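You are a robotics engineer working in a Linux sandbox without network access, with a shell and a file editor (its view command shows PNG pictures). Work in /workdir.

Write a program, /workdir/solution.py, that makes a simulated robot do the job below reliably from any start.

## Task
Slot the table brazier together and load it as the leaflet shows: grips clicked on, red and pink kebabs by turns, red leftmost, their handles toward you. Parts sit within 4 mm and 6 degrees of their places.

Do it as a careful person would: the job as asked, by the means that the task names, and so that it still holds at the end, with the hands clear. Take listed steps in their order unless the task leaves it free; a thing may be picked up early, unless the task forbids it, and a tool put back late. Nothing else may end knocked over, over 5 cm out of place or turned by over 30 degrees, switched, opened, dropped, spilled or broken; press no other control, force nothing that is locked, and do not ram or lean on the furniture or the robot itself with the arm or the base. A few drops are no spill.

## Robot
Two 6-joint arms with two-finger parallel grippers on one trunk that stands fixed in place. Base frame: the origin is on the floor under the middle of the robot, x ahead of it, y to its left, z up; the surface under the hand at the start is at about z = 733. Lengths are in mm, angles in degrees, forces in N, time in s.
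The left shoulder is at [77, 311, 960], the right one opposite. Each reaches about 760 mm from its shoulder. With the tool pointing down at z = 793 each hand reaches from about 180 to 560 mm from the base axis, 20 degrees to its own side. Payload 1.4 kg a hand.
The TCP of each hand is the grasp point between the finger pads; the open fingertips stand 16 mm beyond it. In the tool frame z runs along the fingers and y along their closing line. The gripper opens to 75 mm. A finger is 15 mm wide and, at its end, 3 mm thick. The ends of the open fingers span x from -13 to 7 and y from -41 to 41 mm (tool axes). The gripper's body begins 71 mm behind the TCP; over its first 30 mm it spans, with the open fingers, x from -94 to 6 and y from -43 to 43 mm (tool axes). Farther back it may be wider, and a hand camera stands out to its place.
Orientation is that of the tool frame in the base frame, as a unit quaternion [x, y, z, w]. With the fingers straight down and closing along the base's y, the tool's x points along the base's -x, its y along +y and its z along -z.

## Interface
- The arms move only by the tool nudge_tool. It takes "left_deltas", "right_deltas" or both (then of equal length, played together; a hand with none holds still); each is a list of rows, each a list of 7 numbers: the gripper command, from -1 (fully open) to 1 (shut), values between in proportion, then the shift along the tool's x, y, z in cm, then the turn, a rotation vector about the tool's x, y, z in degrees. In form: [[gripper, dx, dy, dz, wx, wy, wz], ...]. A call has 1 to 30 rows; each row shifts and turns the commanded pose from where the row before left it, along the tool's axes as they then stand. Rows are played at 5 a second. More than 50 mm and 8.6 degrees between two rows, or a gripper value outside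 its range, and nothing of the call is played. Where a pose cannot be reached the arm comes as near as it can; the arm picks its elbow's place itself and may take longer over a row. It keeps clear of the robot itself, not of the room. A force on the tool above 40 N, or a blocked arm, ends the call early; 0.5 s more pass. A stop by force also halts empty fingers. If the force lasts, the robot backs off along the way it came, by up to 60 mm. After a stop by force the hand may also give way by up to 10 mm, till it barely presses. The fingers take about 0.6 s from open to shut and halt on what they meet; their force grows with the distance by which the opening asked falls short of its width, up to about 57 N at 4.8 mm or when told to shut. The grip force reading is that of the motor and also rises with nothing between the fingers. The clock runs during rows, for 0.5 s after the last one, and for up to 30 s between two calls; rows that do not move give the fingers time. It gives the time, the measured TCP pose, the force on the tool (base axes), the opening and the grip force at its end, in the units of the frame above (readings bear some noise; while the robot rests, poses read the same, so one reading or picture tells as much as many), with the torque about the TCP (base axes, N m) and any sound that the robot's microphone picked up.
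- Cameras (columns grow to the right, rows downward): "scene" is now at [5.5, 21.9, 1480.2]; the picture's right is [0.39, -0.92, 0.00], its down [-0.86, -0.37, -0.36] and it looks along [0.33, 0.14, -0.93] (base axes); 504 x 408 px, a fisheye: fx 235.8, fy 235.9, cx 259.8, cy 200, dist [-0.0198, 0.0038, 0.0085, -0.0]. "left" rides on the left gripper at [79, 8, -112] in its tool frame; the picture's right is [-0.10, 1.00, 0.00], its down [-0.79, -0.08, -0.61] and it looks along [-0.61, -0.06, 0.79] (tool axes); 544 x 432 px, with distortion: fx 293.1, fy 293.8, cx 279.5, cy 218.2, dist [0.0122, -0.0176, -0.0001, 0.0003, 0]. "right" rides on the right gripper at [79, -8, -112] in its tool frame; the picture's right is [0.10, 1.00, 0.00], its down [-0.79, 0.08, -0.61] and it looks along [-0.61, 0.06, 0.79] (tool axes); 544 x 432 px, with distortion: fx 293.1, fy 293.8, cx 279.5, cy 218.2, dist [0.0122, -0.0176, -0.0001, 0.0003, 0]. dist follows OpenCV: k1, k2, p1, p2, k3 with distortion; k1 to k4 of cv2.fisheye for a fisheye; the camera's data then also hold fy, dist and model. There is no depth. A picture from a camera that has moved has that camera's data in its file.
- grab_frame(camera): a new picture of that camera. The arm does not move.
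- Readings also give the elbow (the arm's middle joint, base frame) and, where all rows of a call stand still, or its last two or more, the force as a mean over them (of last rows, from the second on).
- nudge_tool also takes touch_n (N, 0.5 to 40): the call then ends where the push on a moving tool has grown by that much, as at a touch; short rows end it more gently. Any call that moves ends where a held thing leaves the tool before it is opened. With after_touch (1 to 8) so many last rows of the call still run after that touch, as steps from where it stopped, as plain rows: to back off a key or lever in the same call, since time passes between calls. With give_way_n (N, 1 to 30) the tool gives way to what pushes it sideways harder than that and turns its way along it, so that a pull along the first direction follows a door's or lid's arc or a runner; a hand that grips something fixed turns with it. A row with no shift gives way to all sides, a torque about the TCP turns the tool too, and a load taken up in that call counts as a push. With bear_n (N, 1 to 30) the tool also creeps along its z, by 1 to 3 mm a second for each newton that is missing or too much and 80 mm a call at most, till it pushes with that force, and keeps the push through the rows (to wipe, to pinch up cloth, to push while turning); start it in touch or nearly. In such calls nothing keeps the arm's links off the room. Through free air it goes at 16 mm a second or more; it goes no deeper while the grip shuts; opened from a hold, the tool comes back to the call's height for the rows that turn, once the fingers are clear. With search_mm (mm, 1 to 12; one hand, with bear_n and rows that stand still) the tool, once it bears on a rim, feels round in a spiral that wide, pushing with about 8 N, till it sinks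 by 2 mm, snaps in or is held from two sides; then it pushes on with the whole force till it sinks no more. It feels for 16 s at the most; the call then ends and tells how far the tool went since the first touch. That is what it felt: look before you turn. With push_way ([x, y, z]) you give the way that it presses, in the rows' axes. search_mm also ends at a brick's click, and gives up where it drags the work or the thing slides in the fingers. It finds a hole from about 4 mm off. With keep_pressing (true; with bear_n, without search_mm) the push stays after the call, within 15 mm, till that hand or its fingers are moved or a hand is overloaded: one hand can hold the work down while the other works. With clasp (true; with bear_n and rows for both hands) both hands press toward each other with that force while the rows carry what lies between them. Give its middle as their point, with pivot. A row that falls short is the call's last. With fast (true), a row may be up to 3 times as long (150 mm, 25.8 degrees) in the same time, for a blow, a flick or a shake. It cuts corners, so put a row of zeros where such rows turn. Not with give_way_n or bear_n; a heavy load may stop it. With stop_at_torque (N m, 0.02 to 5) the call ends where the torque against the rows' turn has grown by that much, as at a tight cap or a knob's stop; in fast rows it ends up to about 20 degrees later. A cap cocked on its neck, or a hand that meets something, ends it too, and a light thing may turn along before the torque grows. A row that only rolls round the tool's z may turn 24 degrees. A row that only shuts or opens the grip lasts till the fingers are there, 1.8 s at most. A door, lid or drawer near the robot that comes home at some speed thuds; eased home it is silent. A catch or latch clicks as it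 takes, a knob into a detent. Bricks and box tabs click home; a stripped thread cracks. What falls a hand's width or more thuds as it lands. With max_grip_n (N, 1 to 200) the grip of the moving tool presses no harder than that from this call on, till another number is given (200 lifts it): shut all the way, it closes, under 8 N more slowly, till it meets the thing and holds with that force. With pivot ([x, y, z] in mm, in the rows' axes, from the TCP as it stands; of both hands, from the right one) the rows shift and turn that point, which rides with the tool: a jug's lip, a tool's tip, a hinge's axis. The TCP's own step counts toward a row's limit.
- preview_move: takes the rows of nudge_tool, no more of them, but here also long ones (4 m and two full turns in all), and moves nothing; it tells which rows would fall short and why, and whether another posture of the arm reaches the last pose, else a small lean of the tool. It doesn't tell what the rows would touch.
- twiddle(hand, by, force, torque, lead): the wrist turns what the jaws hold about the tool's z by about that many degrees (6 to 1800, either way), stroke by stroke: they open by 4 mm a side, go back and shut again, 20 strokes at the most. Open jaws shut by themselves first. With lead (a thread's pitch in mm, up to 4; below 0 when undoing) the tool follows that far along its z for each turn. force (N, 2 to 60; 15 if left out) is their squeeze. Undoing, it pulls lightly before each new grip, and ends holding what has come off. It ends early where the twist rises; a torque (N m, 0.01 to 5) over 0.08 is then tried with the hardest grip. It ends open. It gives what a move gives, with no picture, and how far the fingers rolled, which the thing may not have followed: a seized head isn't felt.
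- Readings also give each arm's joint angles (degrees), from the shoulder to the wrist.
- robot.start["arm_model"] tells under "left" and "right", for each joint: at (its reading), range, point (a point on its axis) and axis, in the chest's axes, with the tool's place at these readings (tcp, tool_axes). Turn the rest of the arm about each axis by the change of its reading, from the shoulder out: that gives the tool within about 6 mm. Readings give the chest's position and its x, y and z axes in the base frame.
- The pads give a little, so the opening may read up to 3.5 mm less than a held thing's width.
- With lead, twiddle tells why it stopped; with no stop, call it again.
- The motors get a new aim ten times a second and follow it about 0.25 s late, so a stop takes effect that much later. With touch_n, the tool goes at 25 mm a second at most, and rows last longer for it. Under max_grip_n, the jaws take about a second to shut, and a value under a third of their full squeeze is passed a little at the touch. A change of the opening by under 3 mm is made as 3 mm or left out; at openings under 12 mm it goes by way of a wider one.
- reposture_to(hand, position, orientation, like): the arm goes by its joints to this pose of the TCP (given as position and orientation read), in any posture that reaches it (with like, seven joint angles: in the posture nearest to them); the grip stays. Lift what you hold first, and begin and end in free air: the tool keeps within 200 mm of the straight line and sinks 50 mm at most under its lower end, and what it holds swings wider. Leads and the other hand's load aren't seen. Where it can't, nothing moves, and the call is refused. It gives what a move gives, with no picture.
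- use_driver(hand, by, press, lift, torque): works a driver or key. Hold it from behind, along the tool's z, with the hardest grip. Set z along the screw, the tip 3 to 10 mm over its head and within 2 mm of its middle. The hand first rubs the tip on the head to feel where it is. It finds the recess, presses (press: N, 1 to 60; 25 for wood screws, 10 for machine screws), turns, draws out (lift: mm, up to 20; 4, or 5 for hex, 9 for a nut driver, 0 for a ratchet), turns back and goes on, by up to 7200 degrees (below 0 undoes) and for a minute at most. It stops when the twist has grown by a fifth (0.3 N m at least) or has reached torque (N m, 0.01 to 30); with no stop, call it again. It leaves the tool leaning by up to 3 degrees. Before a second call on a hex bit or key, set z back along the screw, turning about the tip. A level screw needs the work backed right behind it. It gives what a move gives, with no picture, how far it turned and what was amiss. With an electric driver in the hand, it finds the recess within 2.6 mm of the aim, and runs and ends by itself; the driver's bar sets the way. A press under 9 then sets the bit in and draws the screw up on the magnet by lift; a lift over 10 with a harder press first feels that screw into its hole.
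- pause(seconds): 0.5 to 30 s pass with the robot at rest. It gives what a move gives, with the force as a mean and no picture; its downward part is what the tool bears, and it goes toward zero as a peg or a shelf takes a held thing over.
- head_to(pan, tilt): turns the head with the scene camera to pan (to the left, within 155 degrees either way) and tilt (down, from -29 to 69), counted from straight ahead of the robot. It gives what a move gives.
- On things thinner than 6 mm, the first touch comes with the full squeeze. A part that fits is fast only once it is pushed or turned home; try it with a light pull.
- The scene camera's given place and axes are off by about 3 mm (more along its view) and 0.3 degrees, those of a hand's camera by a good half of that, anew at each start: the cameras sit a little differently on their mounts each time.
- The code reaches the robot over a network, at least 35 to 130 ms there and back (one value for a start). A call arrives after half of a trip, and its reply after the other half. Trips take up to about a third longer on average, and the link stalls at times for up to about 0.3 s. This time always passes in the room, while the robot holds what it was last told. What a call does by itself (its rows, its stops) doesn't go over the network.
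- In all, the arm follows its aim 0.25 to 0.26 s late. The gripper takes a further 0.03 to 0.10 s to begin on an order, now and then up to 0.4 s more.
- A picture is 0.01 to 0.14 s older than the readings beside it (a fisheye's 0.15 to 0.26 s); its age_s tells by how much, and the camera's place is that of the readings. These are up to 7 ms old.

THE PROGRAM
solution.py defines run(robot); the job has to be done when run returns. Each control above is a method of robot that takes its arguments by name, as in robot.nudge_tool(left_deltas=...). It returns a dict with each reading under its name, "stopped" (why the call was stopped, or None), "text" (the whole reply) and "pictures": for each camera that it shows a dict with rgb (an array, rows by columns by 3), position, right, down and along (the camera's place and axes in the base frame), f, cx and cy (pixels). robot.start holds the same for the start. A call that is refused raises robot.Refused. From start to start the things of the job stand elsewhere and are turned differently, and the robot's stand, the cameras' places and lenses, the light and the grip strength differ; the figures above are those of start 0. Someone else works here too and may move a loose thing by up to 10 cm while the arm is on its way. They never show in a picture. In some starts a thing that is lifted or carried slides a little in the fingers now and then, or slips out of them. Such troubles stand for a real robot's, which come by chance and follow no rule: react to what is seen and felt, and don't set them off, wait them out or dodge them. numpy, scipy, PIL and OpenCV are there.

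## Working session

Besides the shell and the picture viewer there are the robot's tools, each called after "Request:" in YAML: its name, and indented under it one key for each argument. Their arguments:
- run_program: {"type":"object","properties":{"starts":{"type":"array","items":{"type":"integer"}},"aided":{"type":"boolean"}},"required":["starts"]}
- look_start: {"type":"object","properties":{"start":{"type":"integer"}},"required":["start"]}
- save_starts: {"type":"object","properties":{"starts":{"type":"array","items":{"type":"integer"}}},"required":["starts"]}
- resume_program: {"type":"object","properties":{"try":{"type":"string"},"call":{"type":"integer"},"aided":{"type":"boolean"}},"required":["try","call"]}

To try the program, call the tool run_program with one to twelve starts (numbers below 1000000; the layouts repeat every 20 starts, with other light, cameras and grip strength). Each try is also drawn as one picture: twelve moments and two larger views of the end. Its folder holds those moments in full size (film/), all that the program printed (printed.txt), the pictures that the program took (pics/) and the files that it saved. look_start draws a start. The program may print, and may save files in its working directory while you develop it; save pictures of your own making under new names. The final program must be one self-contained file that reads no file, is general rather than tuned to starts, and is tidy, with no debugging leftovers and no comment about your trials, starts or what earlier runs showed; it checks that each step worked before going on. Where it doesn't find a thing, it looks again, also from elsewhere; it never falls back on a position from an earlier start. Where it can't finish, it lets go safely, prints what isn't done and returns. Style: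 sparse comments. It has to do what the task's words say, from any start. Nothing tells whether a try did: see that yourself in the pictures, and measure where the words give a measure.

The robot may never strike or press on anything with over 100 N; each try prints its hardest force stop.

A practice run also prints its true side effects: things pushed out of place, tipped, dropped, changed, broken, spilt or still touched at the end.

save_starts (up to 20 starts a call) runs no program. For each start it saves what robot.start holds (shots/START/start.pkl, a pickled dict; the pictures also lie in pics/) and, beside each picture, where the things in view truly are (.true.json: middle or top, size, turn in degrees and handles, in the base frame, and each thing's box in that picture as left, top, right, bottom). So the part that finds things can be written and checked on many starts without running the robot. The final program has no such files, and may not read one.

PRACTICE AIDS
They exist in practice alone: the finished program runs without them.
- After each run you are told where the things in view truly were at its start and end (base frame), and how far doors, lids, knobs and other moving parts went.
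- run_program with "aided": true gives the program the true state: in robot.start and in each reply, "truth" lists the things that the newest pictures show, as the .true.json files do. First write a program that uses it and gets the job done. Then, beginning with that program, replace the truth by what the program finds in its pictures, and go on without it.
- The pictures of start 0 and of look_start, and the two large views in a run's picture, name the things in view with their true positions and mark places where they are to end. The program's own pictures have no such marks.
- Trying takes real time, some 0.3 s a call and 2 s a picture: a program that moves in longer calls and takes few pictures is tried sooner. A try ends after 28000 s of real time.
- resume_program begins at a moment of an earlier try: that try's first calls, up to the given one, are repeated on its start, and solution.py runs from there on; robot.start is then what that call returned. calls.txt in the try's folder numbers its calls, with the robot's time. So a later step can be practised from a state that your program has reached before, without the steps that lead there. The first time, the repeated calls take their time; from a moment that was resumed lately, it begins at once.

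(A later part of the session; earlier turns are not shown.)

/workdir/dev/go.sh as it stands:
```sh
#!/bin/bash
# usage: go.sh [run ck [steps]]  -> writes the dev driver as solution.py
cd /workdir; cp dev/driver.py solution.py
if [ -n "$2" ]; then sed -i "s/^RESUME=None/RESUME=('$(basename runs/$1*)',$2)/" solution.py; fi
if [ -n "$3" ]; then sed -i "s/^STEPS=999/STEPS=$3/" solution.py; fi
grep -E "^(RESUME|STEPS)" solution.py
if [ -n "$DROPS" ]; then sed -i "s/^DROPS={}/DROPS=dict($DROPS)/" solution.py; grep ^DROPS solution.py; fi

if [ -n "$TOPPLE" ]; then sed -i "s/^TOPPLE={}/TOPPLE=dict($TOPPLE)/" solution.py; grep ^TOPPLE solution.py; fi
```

Request:
run_program:
  starts: [100,101,102,103,104,105,106,107,108,109]

```text
start 100: the program ran to its end; ended at 900 s after 523 calls; force stops 0; side effects: none; picture: runs/051_start100/film.png
truly, at the start (base frame, mm): brazier base middle [517.0, 102.0, 747.0], turned -98.0 degrees; brazier end plate middle [729.0, 313.0, 762.0], turned 85.0 degrees; notched side plate middle [440.0, 430.0, 776.0], turned -90.0 degrees; brazier end plate middle [605.0, 430.0, 801.0], turned -90.0 degrees; notched side plate middle [495.0, 430.0, 776.0], turned -90.0 degrees; coal grate middle [313.0, 433.0, 749.0], turned 81.0 degrees; charcoal briquette middle [309.0, 244.0, 749.0], turned 134.0 degrees; charcoal briquette middle [319.0, -65.0, 749.0], turned 107.0 degrees; lamb cube kebab middle [556.0, -162.0, 751.0], turned -100.0 degrees; minced kebab middle [539.0, -255.0, 751.0], turned -100.0 degrees; lamb cube kebab middle [547.0, -208.0, 751.0], turned -100.0 degrees; minced kebab middle [513.0, -393.0, 751.0], turned -100.0 degrees; lamb cube kebab middle [522.0, -347.0, 751.0], turned -100.0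 degrees; minced kebab middle [530.0, -301.0, 751.0], turned -100.0 degrees; wooden carrying grip middle [314.0, -158.0, 739.0], turned 44.0 degrees; wooden carrying grip middle [310.0, -246.0, 739.0], turned 115.0 degrees
truly, at the end (base frame, mm): brazier base middle [495.0, 80.0, 747.0], turned -88.0 degrees; brazier end plate middle [499.0, -41.0, 803.0], turned 2.0 degrees; notched side plate middle [430.0, 78.0, 808.0], turned 92.0 degrees; brazier end plate middle [491.0, 202.0, 803.0], turned -178.0 degrees; notched side plate middle [560.0, 83.0, 808.0], turned 92.0 degrees; coal grate middle [494.0, 81.0, 791.0], turned 92.0 degrees; charcoal briquette middle [497.0, 12.0, 795.0], turned 92.0 degrees; charcoal briquette middle [494.0, 148.0, 795.0], turned 92.0 degrees; lamb cube kebab middle [457.0, 174.0, 839.0], turned -88.0 degrees; minced kebab middle [459.0, 137.0, 839.0], turned -88.0 degrees; lamb cube kebab middle [458.0, 98.0, 839.0], turned -88.0 degrees; minced kebab middle [465.0, -15.0, 839.0], turned -88.0 degrees; lamb cube kebab middle [460.0, 23.0, 839.0], turned -88.0 degrees; minced kebab middle [461.0, 61.0, 839.0], turned -88.0 degrees; wooden carrying grip middle [491.0, 202.0, 863.0], turned -178.0 degrees; wooden carrying grip middle [499.0, -41.0, 863.0], turned -177.0 degrees
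briquette1 does not sit right
the brazier is assembled and loaded

start 101: the program ran to its end; ended at 1147 s after 687 calls; force stops 0; side effects: none; picture: runs/051_start101/film.png
truly, at the start (base frame, mm): brazier base middle [561.0, -34.0, 747.0], turned 95.0 degrees; brazier end plate middle [550.0, 280.0, 801.0], turned -90.0 degrees; notched side plate middle [440.0, 280.0, 776.0], turned -90.0 degrees; brazier end plate middle [642.0, 371.0, 745.0], turned -62.0 degrees; notched side plate middle [495.0, 280.0, 776.0], turned -90.0 degrees; coal grate middle [350.0, 221.0, 749.0], turned -89.0 degrees; charcoal briquette middle [336.0, -72.0, 749.0], turned 138.0 degrees; charcoal briquette middle [283.0, -157.0, 749.0], turned -166.0 degrees; lamb cube kebab middle [503.0, -303.0, 751.0], turned -83.0 degrees; minced kebab middle [515.0, -397.0, 751.0], turned -83.0 degrees; lamb cube kebab middle [509.0, -350.0, 751.0], turned -83.0 degrees; minced kebab middle [532.0, -537.0, 751.0], turned -83.0 degrees; lamb cube kebab middle [526.0, -490.0, 751.0], turned -83.0 degrees; minced kebab middle [520.0, -443.0, 751.0], turned -83.0 degrees; wooden carrying grip middle [376.0, -173.0, 739.0], turned -2.0 degrees; wooden carrying grip middle [323.0, -462.0, 746.0], turned -102.0 degrees
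truly, at the end (base frame, mm): brazier base middle [467.0, -63.0, 747.0], turned 90.0 degrees; brazier end plate middle [467.0, 59.0, 803.0], turned 180.0 degrees; notched side plate middle [402.0, -63.0, 808.0], turned -90.0 degrees; brazier end plate middle [467.0, -185.0, 804.0], turned 0.0 degrees; notched side plate middle [532.0, -63.0, 808.0], turned -90.0 degrees; coal grate middle [467.0, -63.0, 791.0], turned -90.0 degrees; charcoal briquette middle [467.0, 4.0, 795.0], turned -90.0 degrees; charcoal briquette middle [466.0, -131.0, 795.0], turned -90.0 degrees; lamb cube kebab middle [432.0, 32.0, 839.0], turned -90.0 degrees; minced kebab middle [432.0, -5.0, 839.0], turned -90.0 degrees; lamb cube kebab middle [432.0, -43.0, 839.0], turned -90.0 degrees; minced kebab middle [435.0, -158.0, 839.0], turned -90.0 degrees; lamb cube kebab middle [430.0, -120.0, 839.0], turned -90.0 degrees; minced kebab middle [432.0, -81.0, 839.0], turned -90.0 degrees; wooden carrying grip middle [467.0, -184.0, 863.0], turned 0.0 degrees; wooden carrying grip middle [467.0, 59.0, 863.0], turned 0.0 degrees
setback: lost sight of end_plate1
the brazier is assembled and loaded

start 102: the program ran to its end; ended at 867 s after 535 calls; force stops 0; side effects: none; picture: runs/051_start102/film.png
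truly, at the start (base frame, mm): brazier base middle [454.0, 22.0, 747.0], turned -91.0 degrees; brazier end plate middle [500.0, 330.0, 801.0], turned -90.0 degrees; notched side plate middle [390.0, 330.0, 776.0], turned -90.0 degrees; brazier end plate middle [630.0, 291.0, 750.0], turned 16.0 degrees; notched side plate middle [445.0, 330.0, 776.0], turned -90.0 degrees; coal grate middle [290.0, 341.0, 749.0], turned 95.0 degrees; charcoal briquette middle [255.0, -1.0, 749.0], turned -130.0 degrees; charcoal briquette middle [251.0, -118.0, 749.0], turned 87.0 degrees; lamb cube kebab middle [434.0, -199.0, 751.0], turned -84.0 degrees; minced kebab middle [444.0, -293.0, 751.0], turned -84.0 degrees; lamb cube kebab middle [439.0, -246.0, 751.0], turned -84.0 degrees; minced kebab middle [458.0, -433.0, 751.0], turned -84.0 degrees; lamb cube kebab middle [453.0, -386.0, 751.0], turned -84.0 degrees; minced kebab middle [449.0, -340.0, 751.0], turned -84.0 degrees; wooden carrying grip middle [236.0, -213.0, 739.0], turned -39.0 degrees; wooden carrying grip middle [243.0, -406.0, 746.0], turned -109.0 degrees
truly, at the end (base frame, mm): brazier base middle [454.0, 22.0, 747.0], turned -91.0 degrees; brazier end plate middle [456.0, 144.0, 803.0], turned 179.0 degrees; notched side plate middle [389.0, 22.0, 808.0], turned 89.0 degrees; brazier end plate middle [452.0, -100.0, 803.0], turned -1.0 degrees; notched side plate middle [519.0, 21.0, 808.0], turned 89.0 degrees; coal grate middle [453.0, 22.0, 791.0], turned 90.0 degrees; charcoal briquette middle [455.0, -44.0, 795.0], turned -90.0 degrees; charcoal briquette middle [455.0, 88.0, 795.0], turned 89.0 degrees; lamb cube kebab middle [420.0, 41.0, 839.0], turned -91.0 degrees; minced kebab middle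 [416.0, -72.0, 839.0], turned -90.0 degrees; lamb cube kebab middle [418.0, -35.0, 839.0], turned -91.0 degrees; minced kebab middle [420.0, 78.0, 839.0], turned -90.0 degrees; lamb cube kebab middle [421.0, 117.0, 839.0], turned -90.0 degrees; minced kebab middle [420.0, 3.0, 839.0], turned -91.0 degrees; wooden carrying grip middle [456.0, 143.0, 863.0], turned 179.0 degrees; wooden carrying grip middle [452.0, -100.0, 863.0], turned -1.0 degrees
setback: lost sight of grate
briquette2 does not sit right
the brazier is assembled and loaded

start 103: the program ran to its end; ended at 956 s after 566 calls; force stops 0; side effects: none; picture: runs/051_start103/film.png
truly, at the start (base frame, mm): brazier base middle [513.0, 92.0, 747.0], turned -85.0 degrees; brazier end plate middle [550.0, 430.0, 801.0], turned -90.0 degrees; notched side plate middle [440.0, 430.0, 776.0], turned -90.0 degrees; brazier end plate middle [753.0, 436.0, 744.0], turned 102.0 degrees; notched side plate middle [495.0, 430.0, 776.0], turned -90.0 degrees; coal grate middle [336.0, 510.0, 749.0], turned -81.0 degrees; charcoal briquette middle [292.0, 153.0, 749.0], turned -103.0 degrees; charcoal briquette middle [337.0, -21.0, 749.0], turned 74.0 degrees; lamb cube kebab middle [525.0, -166.0, 751.0], turned -92.0 degrees; minced kebab middle [522.0, -260.0, 751.0], turned -92.0 degrees; lamb cube kebab middle [524.0, -213.0, 751.0], turned -92.0 degrees; minced kebab middle [518.0, -401.0, 751.0], turned -92.0 degrees; lamb cube kebab middle [519.0, -354.0, 751.0], turned -92.0 degrees; minced kebab middle [521.0, -307.0, 751.0], turned -92.0 degrees; wooden carrying grip middle [293.0, -122.0, 739.0], turned -77.0 degrees; wooden carrying grip middle [299.0, -209.0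, 739.0], turned 103.0 degrees
truly, at the end (base frame, mm): brazier base middle [499.0, 57.0, 747.0], turned -84.0 degrees; brazier end plate middle [486.0, 178.0, 804.0], turned -174.0 degrees; notched side plate middle [435.0, 50.0, 808.0], turned 96.0 degrees; brazier end plate middle [513.0, -64.0, 803.0], turned -174.0 degrees; notched side plate middle [564.0, 64.0, 808.0], turned 96.0 degrees; coal grate middle [501.0, 54.0, 791.0], turned -83.0 degrees; charcoal briquette middle [506.0, -11.0, 795.0], turned -84.0 degrees; charcoal briquette middle [493.0, 123.0, 795.0], turned 97.0 degrees; lamb cube kebab middle [454.0, 147.0, 839.0], turned -84.0 degrees; minced kebab middle [458.0, 109.0, 839.0], turned -84.0 degrees; lamb cube kebab middle [469.0, -4.0, 839.0], turned -84.0 degrees; minced kebab middle [474.0, -41.0, 839.0], turned -84.0 degrees; lamb cube kebab middle [463.0, 72.0, 839.0], turned -84.0 degrees; minced kebab middle [459.0, 33.0, 839.0], turned -83.0 degrees; wooden carrying grip middle [486.0, 177.0, 863.0], turned -174.0 degrees; wooden carrying grip middle [513.0, -64.0, 863.0], turned -174.0 degrees
setback: lost sight of briquette1
the brazier is assembled and loaded

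start 104: the program ran to its end; ended at 952 s after 543 calls; force stops 0; side effects: none; picture: runs/051_start104/film.png
truly, at the start (base frame, mm): brazier base middle [465.0, 124.0, 747.0], turned -91.0 degrees; brazier end plate middle [500.0, 430.0, 801.0], turned -90.0 degrees; notched side plate middle [390.0, 430.0, 776.0], turned -90.0 degrees; brazier end plate middle [630.0, 481.0, 746.0], turned -94.0 degrees; notched side plate middle [445.0, 430.0, 776.0], turned -90.0 degrees; coal grate middle [283.0, 442.0, 749.0], turned 91.0 degrees; charcoal briquette middle [315.0, 184.0, 749.0], turned 100.0 degrees; charcoal briquette middle [272.0, 39.0, 749.0], turned 71.0 degrees; lamb cube kebab middle [463.0, -146.0, 751.0], turned -103.0 degrees; minced kebab middle [441.0, -237.0, 751.0], turned -103.0 degrees; lamb cube kebab middle [452.0, -191.0, 751.0], turned -103.0 degrees; minced kebab middle [409.0, -374.0, 751.0], turned -103.0 degrees; lamb cube kebab middle [420.0, -329.0, 751.0], turned -103.0 degrees; minced kebab middle [431.0, -283.0, 751.0], turned -103.0 degrees; wooden carrying grip middle [223.0, -168.0, 739.0], turned 86.0 degrees; wooden carrying grip middle [216.0, -277.0, 739.0], turned 103.0 degrees
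truly, at the end (base frame, mm): brazier base middle [479.0, 89.0, 747.0], turned -85.0 degrees; brazier end plate middle [468.0, 210.0, 803.0], turned -175.0 degrees; notched side plate middle [415.0, 82.0, 808.0], turned 95.0 degrees; brazier end plate middle [491.0, -33.0, 803.0], turned 5.0 degrees; notched side plate middle [544.0, 94.0, 808.0], turned -84.0 degrees; coal grate middle [479.0, 89.0, 791.0], turned 95.0 degrees; charcoal briquette middle [488.0, 23.0, 795.0], turned 96.0 degrees; charcoal briquette middle [472.0, 156.0, 795.0], turned 96.0 degrees; lamb cube kebab middle [436.0, 180.0, 839.0], turned -84.0 degrees; minced kebab middle [439.0, 141.0, 839.0], turned -85.0 degrees; lamb cube kebab middle [443.0, 104.0, 839.0], turned -85.0 degrees; minced kebab middle [445.0, 66.0, 839.0], turned -85.0 degrees; lamb cube kebab middle [451.0, 29.0, 839.0], turned -85.0 degrees; minced kebab middle [455.0, -9.0, 839.0], turned -85.0 degrees; wooden carrying grip middle [468.0, 210.0, 863.0], turned -174.0 degrees; wooden carrying grip middle [491.0, -33.0, 863.0], turned 6.0 degrees
setback: briquette2 did not come along
briquette2 has slipped out of the fingers
the brazier is assembled and loaded

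start 105: the program ran to its end; ended at 940 s after 595 calls; force stops 0; side effects: none; picture: runs/051_start105/film.png
truly, at the start (base frame, mm): brazier base middle [483.0, -2.0, 747.0], turned -91.0 degrees; brazier end plate middle [550.0, 330.0, 801.0], turned -90.0 degrees; notched side plate middle [440.0, 330.0, 776.0], turned -90.0 degrees; notched side plate middle [495.0, 330.0, 776.0], turned -90.0 degrees; coal grate middle [337.0, 457.0, 749.0], turned 88.0 degrees; charcoal briquette middle [307.0, 209.0, 749.0], turned -43.0 degrees; charcoal briquette middle [294.0, -56.0, 749.0], turned -149.0 degrees; lamb cube kebab middle [477.0, -258.0, 751.0], turned -81.0 degrees; minced kebab middle [492.0, -351.0, 751.0], turned -81.0 degrees; lamb cube kebab middle [484.0, -305.0, 751.0], turned -81.0 degrees; minced kebab middle [514.0, -490.0, 751.0], turned -81.0 degrees; lamb cube kebab middle [507.0, -444.0, 751.0], turned -81.0 degrees; minced kebab middle [499.0, -398.0, 751.0], turned -81.0 degrees; wooden carrying grip middle [276.0, -195.0, 739.0], turned -100.0 degrees; wooden carrying grip middle [298.0, -383.0, 739.0], turned -98.0 degrees; enamel kebab tray middle [496.0, -374.0, 739.0], turned -81.0 degrees
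truly, at the end (base frame, mm): brazier base middle [465.0, 6.0, 747.0], turned -77.0 degrees; brazier end plate middle [438.0, 125.0, 803.0], turned -167.0 degrees; notched side plate middle [402.0, -8.0, 808.0], turned 103.0 degrees; brazier end plate middle [492.0, -113.0, 803.0], turned 13.0 degrees; notched side plate middle [529.0, 20.0, 808.0], turned 103.0 degrees; coal grate middle [465.0, 5.0, 791.0], turned 103.0 degrees; charcoal briquette middle [451.0, 72.0, 795.0], turned -77.0 degrees; charcoal briquette middle [480.0, -60.0, 795.0], turned -77.0 degrees; lamb cube kebab middle [426.0, 16.0, 839.0], turned -77.0 degrees; minced kebab middle [436.0, -20.0, 839.0], turned -77.0 degrees; lamb cube kebab middle [410.0, 91.0, 839.0], turned -77.0 degrees; minced kebab middle [419.0, 53.0, 839.0], turned -77.0 degrees; lamb cube kebab middle [444.0, -57.0, 839.0], turned -77.0 degrees; minced kebab middle [453.0, -95.0, 839.0], turned -77.0 degrees; wooden carrying grip middle [492.0, -113.0, 863.0], turned 12.0 degrees; wooden carrying grip middle [438.0, 125.0, 863.0], turned -167.0 degrees
setback: side_plate2 does not go in
setback: the arm fell short
the brazier is assembled and loaded

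start 106: the program ran to its end; ended at 1008 s after 658 calls; force stops 0; side effects: none; picture: runs/051_start106/film.png
truly, at the start (base frame, mm): brazier base middle [488.0, 82.0, 747.0], turned -91.0 degrees; brazier end plate middle [500.0, 430.0, 801.0], turned -90.0 degrees; notched side plate middle [390.0, 430.0, 776.0], turned -90.0 degrees; brazier end plate middle [601.0, 370.0, 750.0], turned 76.0 degrees; notched side plate middle [445.0, 430.0, 776.0], turned -90.0 degrees; coal grate middle [287.0, 454.0, 749.0], turned -91.0 degrees; charcoal briquette middle [279.0, 224.0, 749.0], turned -100.0 degrees; charcoal briquette middle [249.0, 109.0, 749.0], turned -126.0 degrees; lamb cube kebab middle [448.0, -150.0, 751.0], turned -91.0 degrees; minced kebab middle [447.0, -244.0, 751.0], turned -91.0 degrees; lamb cube kebab middle [448.0, -197.0, 751.0], turned -91.0 degrees; minced kebab middle [445.0, -385.0, 751.0], turned -91.0 degrees; lamb cube kebab middle [445.0, -338.0, 751.0], turned -91.0 degrees; minced kebab middle [446.0, -291.0, 751.0], turned -91.0 degrees; wooden carrying grip middle [291.0, -44.0, 739.0], turned -136.0 degrees; wooden carrying grip middle [217.0, -283.0, 739.0], turned -33.0 degrees
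truly, at the end (base frame, mm): brazier base middle [466.0, 69.0, 747.0], turned -90.0 degrees; brazier end plate middle [467.0, 191.0, 803.0], turned 180.0 degrees; notched side plate middle [401.0, 70.0, 808.0], turned 89.0 degrees; brazier end plate middle [465.0, -53.0, 803.0], turned 0.0 degrees; notched side plate middle [531.0, 69.0, 808.0], turned 89.0 degrees; coal grate middle [467.0, 69.0, 791.0], turned -90.0 degrees; charcoal briquette middle [466.0, 137.0, 795.0], turned -90.0 degrees; charcoal briquette middle [465.0, 3.0, 795.0], turned -90.0 degrees; lamb cube kebab middle [431.0, 164.0, 839.0], turned -90.0 degrees; minced kebab middle [432.0, 50.0, 839.0], turned -91.0 degrees; lamb cube kebab middle [431.0, 13.0, 839.0], turned -90.0 degrees; minced kebab middle [433.0, 127.0, 839.0], turned -91.0 degrees; lamb cube kebab middle [431.0, 89.0, 839.0], turned -90.0 degrees; minced kebab middle [430.0, -25.0, 839.0], turned -90.0 degrees; wooden carrying grip middle [465.0, -53.0, 863.0], turned 180.0 degrees; wooden carrying grip middle [467.0, 191.0, 863.0], turned 179.0 degrees
setback: grip1 does not go in
the brazier is assembled and loaded

start 107: the program ran to its end; ended at 1179 s after 732 calls; force stops 7, the hardest at 42 N; side effects: mangal cubed is still touched; mangal side is still touched; picture: runs/051_start107/film.png
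truly, at the start (base frame, mm): brazier base middle [487.0, 194.0, 747.0], turned -178.0 degrees; brazier end plate middle [500.0, 480.0, 801.0], turned -90.0 degrees; notched side plate middle [390.0, 480.0, 776.0], turned -90.0 degrees; brazier end plate middle [555.0, 480.0, 801.0], turned -90.0 degrees; notched side plate middle [445.0, 480.0, 776.0], turned -90.0 degrees; coal grate middle [267.0, 498.0, 749.0], turned -84.0 degrees; charcoal briquette middle [242.0, 286.0, 749.0], turned 60.0 degrees; charcoal briquette middle [286.0, 174.0, 749.0], turned -96.0 degrees; lamb cube kebab middle [429.0, -104.0, 751.0], turned -73.0 degrees; minced kebab middle [456.0, -194.0, 751.0], turned -73.0 degrees; lamb cube kebab middle [443.0, -149.0, 751.0], turned -73.0 degrees; minced kebab middle [496.0, -329.0, 751.0], turned -73.0 degrees; lamb cube kebab middle [483.0, -284.0, 751.0], turned -73.0 degrees; minced kebab middle [469.0, -239.0, 751.0], turned -73.0 degrees; wooden carrying grip middle [275.0, 77.0, 739.0], turned 93.0 degrees; wooden carrying grip middle [235.0, -214.0, 739.0], turned 100.0 degrees
truly, at the end (base frame, mm): brazier base middle [492.0, 118.0, 747.0], turned -72.0 degrees; brazier end plate middle [456.0, 236.0, 804.0], turned -162.0 degrees; notched side plate middle [435.0, 104.0, 834.0], turned 110.0 degrees; brazier end plate middle [529.0, 4.0, 804.0], turned -162.0 degrees; notched side plate middle [554.0, 139.0, 809.0], turned 108.0 degrees; coal grate middle [493.0, 120.0, 791.0], turned -72.0 degrees; charcoal briquette middle [513.0, 55.0, 794.0], turned -72.0 degrees; charcoal briquette middle [471.0, 185.0, 795.0], turned -72.0 degrees; lamb cube kebab middle [430.0, 203.0, 854.0], turned -73.0 degrees; minced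 kebab middle [456.0, -194.0, 751.0], turned -73.0 degrees; lamb cube kebab middle [237.0, -39.0, 747.0], turned -4.0 degrees; minced kebab middle [496.0, -329.0, 751.0], turned -73.0 degrees; lamb cube kebab middle [540.0, 68.0, 927.0], turned -87.0 degrees; minced kebab middle [469.0, -239.0, 751.0], turned -73.0 degrees; wooden carrying grip middle [455.0, 238.0, 863.0], turned -162.0 degrees; wooden carrying grip middle [529.0, 6.0, 863.0], turned 18.0 degrees
setback: lost sight of briquette1
red_kebab3 does not sit right
setback: the move was stopped
red_kebab1 has slipped out of the fingers
setback: red_kebab2 did not come along
red_kebab2 has slipped out of the fingers
setback: the hand met something
setback: the move was stopped
setback: the move was stopped
setback: the move was stopped
setback: the move was stopped
setback: the move was stopped
not done: red_kebab1, red_kebab2, pink_kebab1, pink_kebab2, pink_kebab3

start 108: the program ran to its end; ended at 865 s after 503 calls; force stops 0; side effects: none; picture: runs/051_start108/film.png
truly, at the start (base frame, mm): brazier base middle [519.0, 0.0, 747.0], turned -78.0 degrees; brazier end plate middle [550.0, 330.0, 801.0], turned -90.0 degrees; notched side plate middle [440.0, 330.0, 776.0], turned -90.0 degrees; brazier end plate middle [668.0, 365.0, 745.0], turned -57.0 degrees; notched side plate middle [495.0, 330.0, 776.0], turned -90.0 degrees; coal grate middle [346.0, 384.0, 749.0], turned -87.0 degrees; charcoal briquette middle [328.0, 198.0, 749.0], turned 99.0 degrees; charcoal briquette middle [316.0, 22.0, 749.0], turned 86.0 degrees; lamb cube kebab middle [535.0, -266.0, 751.0], turned -100.0 degrees; minced kebab middle [519.0, -358.0, 751.0], turned -100.0 degrees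; lamb cube kebab middle [527.0, -312.0, 751.0], turned -100.0 degrees; minced kebab middle [496.0, -497.0, 751.0], turned -100.0 degrees; lamb cube kebab middle [503.0, -451.0, 751.0], turned -100.0 degrees; minced kebab middle [511.0, -405.0, 751.0], turned -100.0 degrees; wooden carrying grip middle [304.0, -88.0, 739.0], turned -142.0 degrees; wooden carrying grip middle [278.0, -228.0, 739.0], turned 148.0 degrees
truly, at the end (base frame, mm): brazier base middle [486.0, 15.0, 747.0], turned -88.0 degrees; brazier end plate middle [482.0, 137.0, 803.0], turned -178.0 degrees; notched side plate middle [420.0, 14.0, 808.0], turned 91.0 degrees; brazier end plate middle [488.0, -106.0, 803.0], turned 2.0 degrees; notched side plate middle [550.0, 17.0, 808.0], turned 91.0 degrees; coal grate middle [484.0, 16.0, 791.0], turned -89.0 degrees; charcoal briquette middle [486.0, -53.0, 795.0], turned 91.0 degrees; charcoal briquette middle [483.0, 83.0, 795.0], turned 91.0 degrees; lamb cube kebab middle [450.0, -43.0, 839.0], turned -88.0 degrees; minced kebab middle [449.0, 71.0, 839.0], turned -89.0 degrees; lamb cube kebab middle [447.0, 109.0, 839.0], turned -89.0 degrees; minced kebab middle [452.0, -80.0, 839.0], turned -88.0 degrees; lamb cube kebab middle [449.0, 34.0, 839.0], turned -88.0 degrees; minced kebab middle [453.0, -5.0, 839.0], turned -89.0 degrees; wooden carrying grip middle [482.0, 137.0, 863.0], turned -178.0 degrees; wooden carrying grip middle [488.0, -106.0, 863.0], turned 1.0 degrees
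setback: lost sight of briquette2
the brazier is assembled and loaded

start 109: the program ran to its end; ended at 552 s after 314 calls; force stops 0; side effects: none; picture: runs/051_start109/film.png
truly, at the start (base frame, mm): brazier base middle [524.0, 94.0, 747.0], turned 172.0 degrees; brazier end plate middle [550.0, 380.0, 801.0], turned -90.0 degrees; notched side plate middle [440.0, 380.0, 776.0], turned -90.0 degrees; brazier end plate middle [701.0, 368.0, 744.0], turned -15.0 degrees; notched side plate middle [495.0, 380.0, 776.0], turned -90.0 degrees; coal grate middle [313.0, 384.0, 749.0], turned -87.0 degrees; charcoal briquette middle [302.0, 96.0, 749.0], turned -4.0 degrees; charcoal briquette middle [398.0, -73.0, 749.0], turned -175.0 degrees; lamb cube kebab middle [500.0, -198.0, 751.0], turned -88.0 degrees; minced kebab middle [503.0, -292.0, 751.0], turned -88.0 degrees; lamb cube kebab middle [501.0, -245.0, 751.0], turned -88.0 degrees; minced kebab middle [507.0, -433.0, 751.0], turned -88.0 degrees; lamb cube kebab middle [506.0, -386.0, 751.0], turned -88.0 degrees; minced kebab middle [504.0, -339.0, 751.0], turned -88.0 degrees; wooden carrying grip middle [293.0, -184.0, 739.0], turned 33.0 degrees; wooden carrying grip middle [311.0, -321.0, 739.0], turned 110.0 degrees
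truly, at the end (base frame, mm): brazier base middle [485.0, 33.0, 747.0], turned -87.0 degrees; brazier end plate middle [480.0, 154.0, 803.0], turned -177.0 degrees; notched side plate middle [408.0, 373.0, 754.0], turned -110.0 degrees; brazier end plate middle [491.0, -89.0, 803.0], turned 3.0 degrees; notched side plate middle [421.0, 29.0, 808.0], turned 93.0 degrees; coal grate middle [313.0, 385.0, 749.0], turned -87.0 degrees; charcoal briquette middle [302.0, 96.0, 749.0], turned -4.0 degrees; charcoal briquette middle [270.0, 2.0, 749.0], turned -102.0 degrees; lamb cube kebab middle [500.0, -198.0, 751.0], turned -88.0 degrees; minced kebab middle [503.0, -292.0, 751.0], turned -88.0 degrees; lamb cube kebab middle [501.0, -245.0, 751.0], turned -88.0 degrees; minced kebab middle [507.0, -433.0, 751.0], turned -88.0 degrees; lamb cube kebab middle [506.0, -386.0, 751.0], turned -88.0 degrees; minced kebab middle [504.0, -339.0, 751.0], turned -88.0 degrees; wooden carrying grip middle [293.0, -184.0, 739.0], turned 33.0 degrees; wooden carrying grip middle [311.0, -321.0, 739.0], turned 110.0 degrees
setback: end_plate2 did not come along
end_plate2 has slipped out of the fingers
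setback: the move was stopped
side_plate1 has slipped out of the fingers
setback: no way to take a side_plate to its place
setback: no way to take a side_plate to its place
setback: no way to take a side_plate to its place
setback: no way to take a side_plate to its place
setback: no way to take a side_plate to its place
setback: no way to take a side_plate to its place
setback: no way to take a side_plate to its place
setback: no way to take a side_plate to its place
not done: grate, side_plate1, red_kebab1, red_kebab2, red_kebab3, pink_kebab1, pink_kebab2, pink_kebab3, briquette1, briquette2, grip1, grip2
```

```bash
cd /workdir; ls runs/051_start107 | head; ls runs/051_start107/film; head -c 1200 runs/051_start107/calls.txt; cat dev/ends.py | head -30
```

```text
calls.txt
film
film.png
pics
printed.txt
solution.py
00_0s.png
01_35s.png
02_97s.png
03_129s.png
04_202s.png
05_286s.png
06_447s.png
07_624s.png
08_771s.png
09_905s.png
10_1039s.png
11_1179s.png
1 3.0 s nudge_tool
2 5.6 s nudge_tool
3 6.9 s head_to
4 7.0 s grab_frame
5 16.1 s nudge_tool
6 16.1 s grab_frame
7 19.3 s nudge_tool
8 19.4 s grab_frame
9 22.9 s nudge_tool
10 23.0 s grab_frame
11 26.9 s nudge_tool
12 27.0 s grab_frame
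13 29.5 s nudge_tool
14 29.6 s grab_frame
15 31.9 s nudge_tool
16 32.0 s grab_frame
17 34.7 s nudge_tool
18 38.9 s nudge_tool
19 38.9 s grab_frame
20 42.3 s nudge_tool
21 42.3 s grab_frame
22 45.6 s nudge_tool
23 45.6 s grab_frame
24 48.5 s nudge_tool
25 48.5 s grab_frame
26 51.1 s nudge_tool
27 51.1 s grab_frame
28 53.8 s nudge_tool
29 53.8 s grab_frame
30 58.4 s nudge_tool
31 59.9 s nudge_tool
32 61.1 s nudge_tool
33 63.8 s nudge_tool
34 63.8 s grab_frame
35 67.7 s nudge_tool
36 67.8 s grab_frame
37 74.1 s nudge_tool
38 74.2 s grab_frame
39 76.4 s nudge_tool
40 76.4 s grab_frame
41 90.8 s nudge_tool
42 94.3 s nudge_tool
43 94.3 s grab_frame
44 96.8 s nudge_tool
45 102.4 s nudge_tool
46 103.4 s head_to
47 103.5 s grab_frame
48 106.6 s nudge_tool
49 106.7 s grab_frame
50 109.4 s nudge_tool
51 112.6 s nudge_tool
52 112.7 s grab_frame
53 113.7 s nudge_tool
54 114.8 s nudge_tool
55 116.0 s nudge_tool
56 117.0 s nudge_tool
57 118.1 s nudge_tool
58 119.3 # dataset of end-plate searches from run logs
from hook import *
from rec import load as loadlog
import glob,re
from e_search import *
def cases():
    out=[]
    for f in sorted(glob.glob('/workdir/runs/0[2-9]*/dev.log')):
        run=os.path.dirname(f); ns=[]; k=0
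        for l in open(f):
            m=re.match(r'  \[(\d+)\] [LR]',l)
            if m: ns.append(int(m[1]))
            if 'end plates' in l: out.append((run,tuple(ns[-4:]),l.count('end_plate'))); k+=1
    return out
def view_of(run,n):
    c,p,b0,B,txt=pickle.load(open(f'{run}/obs/{n}.pk','rb')); return B,View(c,p)
def load(case):
    run,ns,k=case; shots=[]
    for n in ns:
        B,v=view_of(run,n); shots.append(Snapshot(B,v))
    tr=None
    for n,name,kw,r in loadlog(run):
        if n<=ns[-1] and r.get('truth') and sum('end' in t['name'] for t in r['truth'])==2: tr=r['truth']
    return B,shots,tr
if __name__=='__main__':
    for i,c in enumerate(cases()): print(i,c[0][-11:],c[1:])
```

View /workdir/runs/051_start107/film.png

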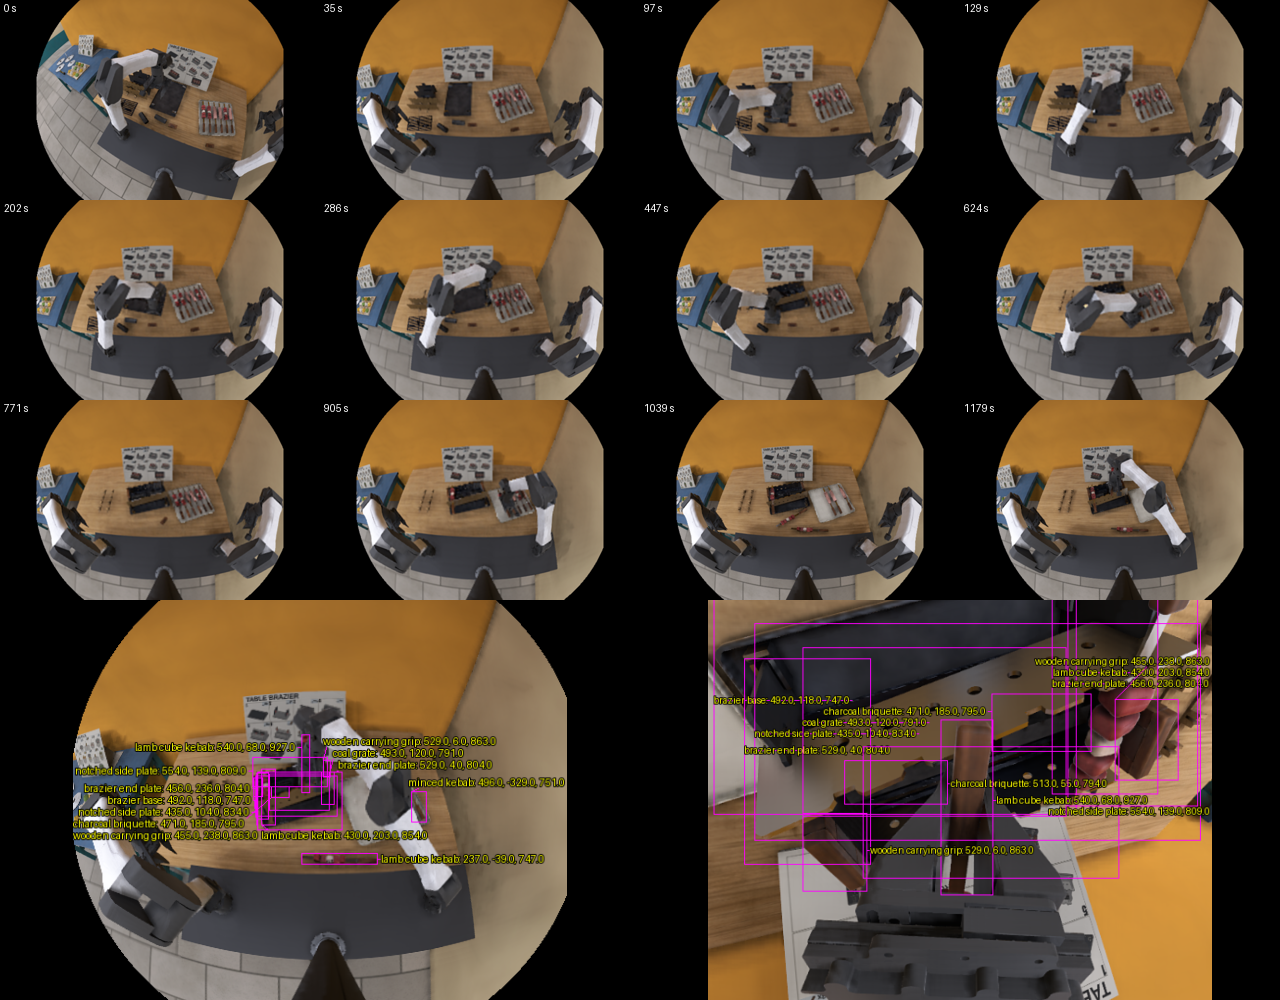

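```bash
cd /workdir; bash dev/go.sh; ls runs/051_start107/pics/*.png | tail -42 | xargs -n1 basename | tr '\n' ' '; cat > dev/mont.py <<'EOF'
# montage of a run's own pictures: RUN n1 n2 ... [-c cols] [-s scale]
import sys,glob,cv2,numpy as np
a=sys.argv[1:]; c=4; s=0.7
if '-c' in a: i=a.index('-c'); c=int(a[i+1]); del a[i:i+2]
if '-s' in a: i=a.index('-s'); s=float(a[i+1]); del a[i:i+2]
run=glob.glob(f'/workdir/runs/{a[0]}*')[0]; fs=sorted(glob.glob(run+'/pics/*.png'),key=lambda f:int(f.split('/')[-1].split('_')[0]))
num=lambda f:int(f.split('/')[-1].split('_')[0])
sel=[]
for x in a[1:]:
    lo,hi=(x.split('-')*2)[:2]; sel+=[f for f in fs if int(lo)<=num(f)<=int(hi)]
ims=[]
for f in sel:
    im=cv2.resize(cv2.imread(f),(int(544*s),int(432*s)),interpolation=cv2.INTER_AREA); cv2.putText(im,f.split('/')[-1][:-4],(4,14),0,0.5,(0,255,255),1); ims.append(im)
while len(ims)%c: ims.append(ims[0]*0)
cv2.imwrite('/workdir/v/o.png',np.vstack([np.hstack(ims[i:i+c]) for i in range(0,len(ims),c)]))
EOF
```

```text
RESUME=None
STEPS=999
602_right.png 610_right.png 611_left.png 614_left.png 616_left.png 620_right.png 628_right.png 634_scene.png 638_right.png 640_right.png 642_right.png 645_right.png 651_right.png 653_right.png 659_right.png 662_right.png 669_right.png 671_right.png 678_right.png 681_right.png 687_right.png 689_right.png 696_right.png 700_right.png 710_scene.png 715_left.png 718_left.png 720_left.png 723_left.png 729_left.png 731_left.png 734_left.png 735_right.png 744_right.png 745_left.png 748_left.png 750_left.png 754_right.png 760_right.png 762_right.png 768_right.png 769_left.png 
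```

Request:
run_program:
  starts: [107,109,105,102]
  aided: true

```text
start 107: the program ran to its end; ended at 898 s after 560 calls; force stops 0; side effects: none; picture: runs/052_start107/film.png
truly, at the start (base frame, mm): brazier base middle [487.0, 194.0, 747.0], turned -178.0 degrees; brazier end plate middle [500.0, 480.0, 801.0], turned -90.0 degrees; notched side plate middle [390.0, 480.0, 776.0], turned -90.0 degrees; brazier end plate middle [555.0, 480.0, 801.0], turned -90.0 degrees; notched side plate middle [445.0, 480.0, 776.0], turned -90.0 degrees; coal grate middle [267.0, 498.0, 749.0], turned -84.0 degrees; charcoal briquette middle [242.0, 286.0, 749.0], turned 60.0 degrees; charcoal briquette middle [286.0, 174.0, 749.0], turned -96.0 degrees; lamb cube kebab middle [429.0, -104.0, 751.0], turned -73.0 degrees; minced kebab middle [456.0, -194.0, 751.0], turned -73.0 degrees; lamb cube kebab middle [443.0, -149.0, 751.0], turned -73.0 degrees; minced kebab middle [496.0, -329.0, 751.0], turned -73.0 degrees; lamb cube kebab middle [483.0, -284.0, 751.0], turned -73.0 degrees; minced kebab middle [469.0, -239.0, 751.0], turned -73.0 degrees; wooden carrying grip middle [275.0, 77.0, 739.0], turned 93.0 degrees; wooden carrying grip middle [235.0, -214.0, 739.0], turned 100.0 degrees
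truly, at the end (base frame, mm): brazier base middle [463.0, 126.0, 747.0], turned 101.0 degrees; brazier end plate middle [437.0, 245.0, 803.0], turned -169.0 degrees; notched side plate middle [398.0, 113.0, 809.0], turned 101.0 degrees; brazier end plate middle [486.0, 6.0, 803.0], turned -169.0 degrees; notched side plate middle [525.0, 138.0, 808.0], turned 101.0 degrees; coal grate middle [458.0, 126.0, 791.0], turned -77.0 degrees; charcoal briquette middle [446.0, 192.0, 795.0], turned -78.0 degrees; charcoal briquette middle [473.0, 59.0, 795.0], turned -78.0 degrees; lamb cube kebab middle [410.0, 212.0, 839.0], turned -78.0 degrees; minced kebab middle [448.0, 26.0, 839.0], turned -78.0 degrees; lamb cube kebab middle [440.0, 63.0, 839.0], turned -79.0 degrees; minced kebab middle [417.0, 176.0, 839.0], turned -79.0 degrees; lamb cube kebab middle [426.0, 138.0, 839.0], turned -79.0 degrees; minced kebab middle [433.0, 100.0, 839.0], turned -78.0 degrees; wooden carrying grip middle [437.0, 245.0, 863.0], turned -168.0 degrees; wooden carrying grip middle [486.0, 7.0, 863.0], turned -168.0 degrees
setback: lost sight of briquette1
the brazier is assembled and loaded

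start 109: the program ran to its end; ended at 1068 s after 637 calls; force stops 0; side effects: none; picture: runs/052_start109/film.png
truly, at the start (base frame, mm): brazier base middle [524.0, 94.0, 747.0], turned 172.0 degrees; brazier end plate middle [550.0, 380.0, 801.0], turned -90.0 degrees; notched side plate middle [440.0, 380.0, 776.0], turned -90.0 degrees; brazier end plate middle [701.0, 368.0, 744.0], turned -15.0 degrees; notched side plate middle [495.0, 380.0, 776.0], turned -90.0 degrees; coal grate middle [313.0, 384.0, 749.0], turned -87.0 degrees; charcoal briquette middle [302.0, 96.0, 749.0], turned -4.0 degrees; charcoal briquette middle [398.0, -73.0, 749.0], turned -175.0 degrees; lamb cube kebab middle [500.0, -198.0, 751.0], turned -88.0 degrees; minced kebab middle [503.0, -292.0, 751.0], turned -88.0 degrees; lamb cube kebab middle [501.0, -245.0, 751.0], turned -88.0 degrees; minced kebab middle [507.0, -433.0, 751.0], turned -88.0 degrees; lamb cube kebab middle [506.0, -386.0, 751.0], turned -88.0 degrees; minced kebab middle [504.0, -339.0, 751.0], turned -88.0 degrees; wooden carrying grip middle [293.0, -184.0, 739.0], turned 33.0 degrees; wooden carrying grip middle [311.0, -321.0, 739.0], turned 110.0 degrees
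truly, at the end (base frame, mm): brazier base middle [487.0, 40.0, 747.0], turned -87.0 degrees; brazier end plate middle [481.0, 162.0, 803.0], turned -177.0 degrees; notched side plate middle [422.0, 37.0, 808.0], turned 93.0 degrees; brazier end plate middle [493.0, -82.0, 803.0], turned 3.0 degrees; notched side plate middle [552.0, 44.0, 808.0], turned 93.0 degrees; coal grate middle [488.0, 40.0, 791.0], turned -87.0 degrees; charcoal briquette middle [493.0, -27.0, 795.0], turned 93.0 degrees; charcoal briquette middle [486.0, 108.0, 795.0], turned -88.0 degrees; lamb cube kebab middle [450.0, 58.0, 839.0], turned -87.0 degrees; minced kebab middle [452.0, 20.0, 839.0], turned -87.0 degrees; lamb cube kebab middle [447.0, 133.0, 839.0], turned -87.0 degrees; minced kebab middle [451.0, 95.0, 839.0], turned -87.0 degrees; lamb cube kebab middle [455.0, -18.0, 839.0], turned -87.0 degrees; minced kebab middle [458.0, -56.0, 839.0], turned -87.0 degrees; wooden carrying grip middle [481.0, 162.0, 863.0], turned -177.0 degrees; wooden carrying grip middle [493.0, -82.0, 863.0], turned 3.0 degrees
the brazier is assembled and loaded

start 105: the program ran to its end; ended at 1018 s after 626 calls; force stops 0; side effects: none; picture: runs/052_start105/film.png
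truly, at the start (base frame, mm): brazier base middle [483.0, -2.0, 747.0], turned -91.0 degrees; brazier end plate middle [550.0, 330.0, 801.0], turned -90.0 degrees; notched side plate middle [440.0, 330.0, 776.0], turned -90.0 degrees; notched side plate middle [495.0, 330.0, 776.0], turned -90.0 degrees; coal grate middle [337.0, 457.0, 749.0], turned 88.0 degrees; charcoal briquette middle [307.0, 209.0, 749.0], turned -43.0 degrees; charcoal briquette middle [294.0, -56.0, 749.0], turned -149.0 degrees; lamb cube kebab middle [477.0, -258.0, 751.0], turned -81.0 degrees; minced kebab middle [492.0, -351.0, 751.0], turned -81.0 degrees; lamb cube kebab middle [484.0, -305.0, 751.0], turned -81.0 degrees; minced kebab middle [514.0, -490.0, 751.0], turned -81.0 degrees; lamb cube kebab middle [507.0, -444.0, 751.0], turned -81.0 degrees; minced kebab middle [499.0, -398.0, 751.0], turned -81.0 degrees; wooden carrying grip middle [276.0, -195.0, 739.0], turned -100.0 degrees; wooden carrying grip middle [298.0, -383.0, 739.0], turned -98.0 degrees; enamel kebab tray middle [496.0, -374.0, 739.0], turned -81.0 degrees
truly, at the end (base frame, mm): brazier base middle [468.0, 14.0, 747.0], turned -87.0 degrees; brazier end plate middle [460.0, 136.0, 803.0], turned -177.0 degrees; notched side plate middle [403.0, 10.0, 808.0], turned 94.0 degrees; brazier end plate middle [475.0, -107.0, 803.0], turned 3.0 degrees; notched side plate middle [533.0, 19.0, 808.0], turned 93.0 degrees; coal grate middle [467.0, 15.0, 791.0], turned 93.0 degrees; charcoal briquette middle [463.0, 81.0, 795.0], turned -87.0 degrees; charcoal briquette middle [474.0, -54.0, 795.0], turned -86.0 degrees; lamb cube kebab middle [432.0, 31.0, 839.0], turned -87.0 degrees; minced kebab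 middle [431.0, 69.0, 839.0], turned -87.0 degrees; lamb cube kebab middle [428.0, 107.0, 839.0], turned -87.0 degrees; minced kebab middle [438.0, -82.0, 839.0], turned -87.0 degrees; lamb cube kebab middle [437.0, -44.0, 839.0], turned -87.0 degrees; minced kebab middle [435.0, -7.0, 839.0], turned -87.0 degrees; wooden carrying grip middle [475.0, -107.0, 863.0], turned 3.0 degrees; wooden carrying grip middle [460.0, 136.0, 863.0], turned -177.0 degrees
setback: side_plate2 does not go in
the brazier is assembled and loaded

start 102: the program ran to its end; ended at 768 s after 466 calls; force stops 0; side effects: none; picture: runs/052_start102/film.png
truly, at the start (base frame, mm): brazier base middle [454.0, 22.0, 747.0], turned -91.0 degrees; brazier end plate middle [500.0, 330.0, 801.0], turned -90.0 degrees; notched side plate middle [390.0, 330.0, 776.0], turned -90.0 degrees; brazier end plate middle [630.0, 291.0, 750.0], turned 16.0 degrees; notched side plate middle [445.0, 330.0, 776.0], turned -90.0 degrees; coal grate middle [290.0, 341.0, 749.0], turned 95.0 degrees; charcoal briquette middle [255.0, -1.0, 749.0], turned -130.0 degrees; charcoal briquette middle [251.0, -118.0, 749.0], turned 87.0 degrees; lamb cube kebab middle [434.0, -199.0, 751.0], turned -84.0 degrees; minced kebab middle [444.0, -293.0, 751.0], turned -84.0 degrees; lamb cube kebab middle [439.0, -246.0, 751.0], turned -84.0 degrees; minced kebab middle [458.0, -433.0, 751.0], turned -84.0 degrees; lamb cube kebab middle [453.0, -386.0, 751.0], turned -84.0 degrees; minced kebab middle [449.0, -340.0, 751.0], turned -84.0 degrees; wooden carrying grip middle [236.0, -213.0, 739.0], turned -39.0 degrees; wooden carrying grip middle [243.0, -406.0, 746.0], turned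 -109.0 degrees
truly, at the end (base frame, mm): brazier base middle [454.0, 22.0, 747.0], turned -91.0 degrees; brazier end plate middle [455.0, 144.0, 803.0], turned 179.0 degrees; notched side plate middle [389.0, 23.0, 808.0], turned 90.0 degrees; brazier end plate middle [453.0, -100.0, 803.0], turned -1.0 degrees; notched side plate middle [519.0, 21.0, 808.0], turned 89.0 degrees; coal grate middle [454.0, 22.0, 791.0], turned 89.0 degrees; charcoal briquette middle [456.0, -44.0, 795.0], turned -91.0 degrees; charcoal briquette middle [455.0, 88.0, 795.0], turned 89.0 degrees; lamb cube kebab middle [419.0, 41.0, 839.0], turned -91.0 degrees; minced kebab middle [418.0, 3.0, 839.0], turned -91.0 degrees; lamb cube kebab middle [418.0, -34.0, 839.0], turned -91.0 degrees; minced kebab middle [419.0, 79.0, 839.0], turned -91.0 degrees; lamb cube kebab middle [421.0, 117.0, 839.0], turned -91.0 degrees; minced kebab middle [417.0, -72.0, 839.0], turned -91.0 degrees; wooden carrying grip middle [455.0, 144.0, 863.0], turned 179.0 degrees; wooden carrying grip middle [453.0, -100.0, 863.0], turned 0.0 degrees
setback: lost sight of briquette2
the brazier is assembled and loaded
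```

```bash
cd /workdir/dev; for s in 107 102 105; do echo == $s; python3 lg.py 052_start$s | grep -B9 -A6 '!!' | cut -c1-190; done; python3 mont.py 051_start107 602-700 -c 6 -s 0.55
```

```text
== 107
CK 0 clock 0 t=0
  end plates {'end_plate1': (0.7355259897530086), 'end_plate2': (0.6832743112188047)}
CK 40 clock 76 t=82
  slide [466.2 122.3] 101.92887478272159 [23. 25. 25. 25. 19. 15. 11. 9. 15. 16. 17. 17. 15. 12. 17. 28. 29. 31. 20.] [2.]
  !! f_motion.Lost: lost sight of briquette1 clear_away:308 pick:80 seize:18 seize:63 confirm:27
CK 49 clock 106 t=105
  slide [466.2 122.4] 101.8892914599396 [23. 25. 26. 29. 26. 23. 21. 22. 23. 19. 18. 18. 24. 32. 31. 31. 20.] [2.]
  at grasp [0. 0. 0.1]
  closed 2.9 [1. -0.3 0.3 -0. -0.2 -0.1]
  slid [0.3 -0.2 0.2 -0. -0.1 -0.7] [-0.3 -0.1 0. -4.4 -0.1 1.3]
CK 74 clock 138 t=136
== 102
  in hand 35.4 [1.2 0. -1.7 0.2 0.1 0.1]
CK 196 G clock 338 t=386
  put briquette1 left ('briquette', 0) [8.4 2.1]
  blind [1.1 -0.5 20.2 0.2 -0.1 -0.2]
  mouth [0.9 -0.2 21.1 0.3 -0. -0.2] [0.4 0.2 0.4 0.4 0.6 0.2]
  down [0.6 0.1 5.6 -0.2 0.1 -0.1] [0.1 -0.6 -0.4]
  placed [1.7 1. -0.4 0. 0.1 -0.1]
CK 208 Q1 clock 357 t=405
  choose ('right', 'briquette2') edge [0.9 0. 4.9 179.3 0. -15.7] 2.4
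  !! f_motion.Lost: lost sight of briquette2 fetch:325 pick:80 seize:18 seize:63 confirm:27
CK 218 Q1 clock 379 t=421
  choose ('right', 'briquette2') edge [22.9 0. 4.9 179.3 0. -15.7] 3.8
  at grasp [0.6 0.3 0.3]
  closed 35.4 [0.7 0.6 0.2 -0. 0.3 0.1]
  in hand 35.4 [0.6 -0. 0.2 -0.2 0.2 -0.2]
CK 228 Q1 clock 393 t=432
== 105
  dip (2, 0) [1.7 -2.1 65.3 -0.5 0.2 0.4] [1.2 -0.1 10.1]
  dip (-2, 0) [-1.7 -0.6 65.2 -0.1 0.2 0.4] [0.1 0.5 10.1]
  blind [-0.7 -0.5 70.3 0.3 -0.2 0. ]
  mouth [-0.8 -0.7 70.7 0.5 -0.2 0.5] [2.1 0.9 0.6 0.3 0.5 0.5]
  dip (0, 0) [-0.7 -1.7 65.5 -0.4 0.4 0.6] [0.7 0.1 10.3]
  dip (0, 1.5) [-0.9 -1.4 65.3 -0.8 0.1 0.3] [1.6 -0.2 10.1]
  dip (0, -1.5) [-0.8 -3. 65.8 -0.5 0.2 0.4] [0.5 -0.1 10.6]
  dip (2, 0) [0.2 -1.1 65.4 -0.3 0.4 0.5] [0.3 -0.9 10.1]
  dip (-2, 0) [-2.2 -0.8 65.3 -0.3 0.1 0.2] [-0.1 0.4 10.2]
  !! f_motion.Setback: side_plate2 does not go in carry_on:32 carry_on:294 put:246
CK 273 S1 clock 448 t=539
  put side_plate2 left ('side_plate', 1) [3.4 inf]
  blind [1. 0.4 73.3 0.2 -0.1 0.1]
  mouth [-5. 10.5 74. 0.7 1.3 -1.6] [1.2 1.7 1. 0.5 0.4 0.4]
  dip (0, 0) [-1.7 -0.1 53.9 0.3 0.5 -0.2] [-0.1 -1.2 -1.1]
  down [-3.2 -1.3 34.8 -0.6 0.9 -0.1] [0.4 -2.1 10.5]
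```

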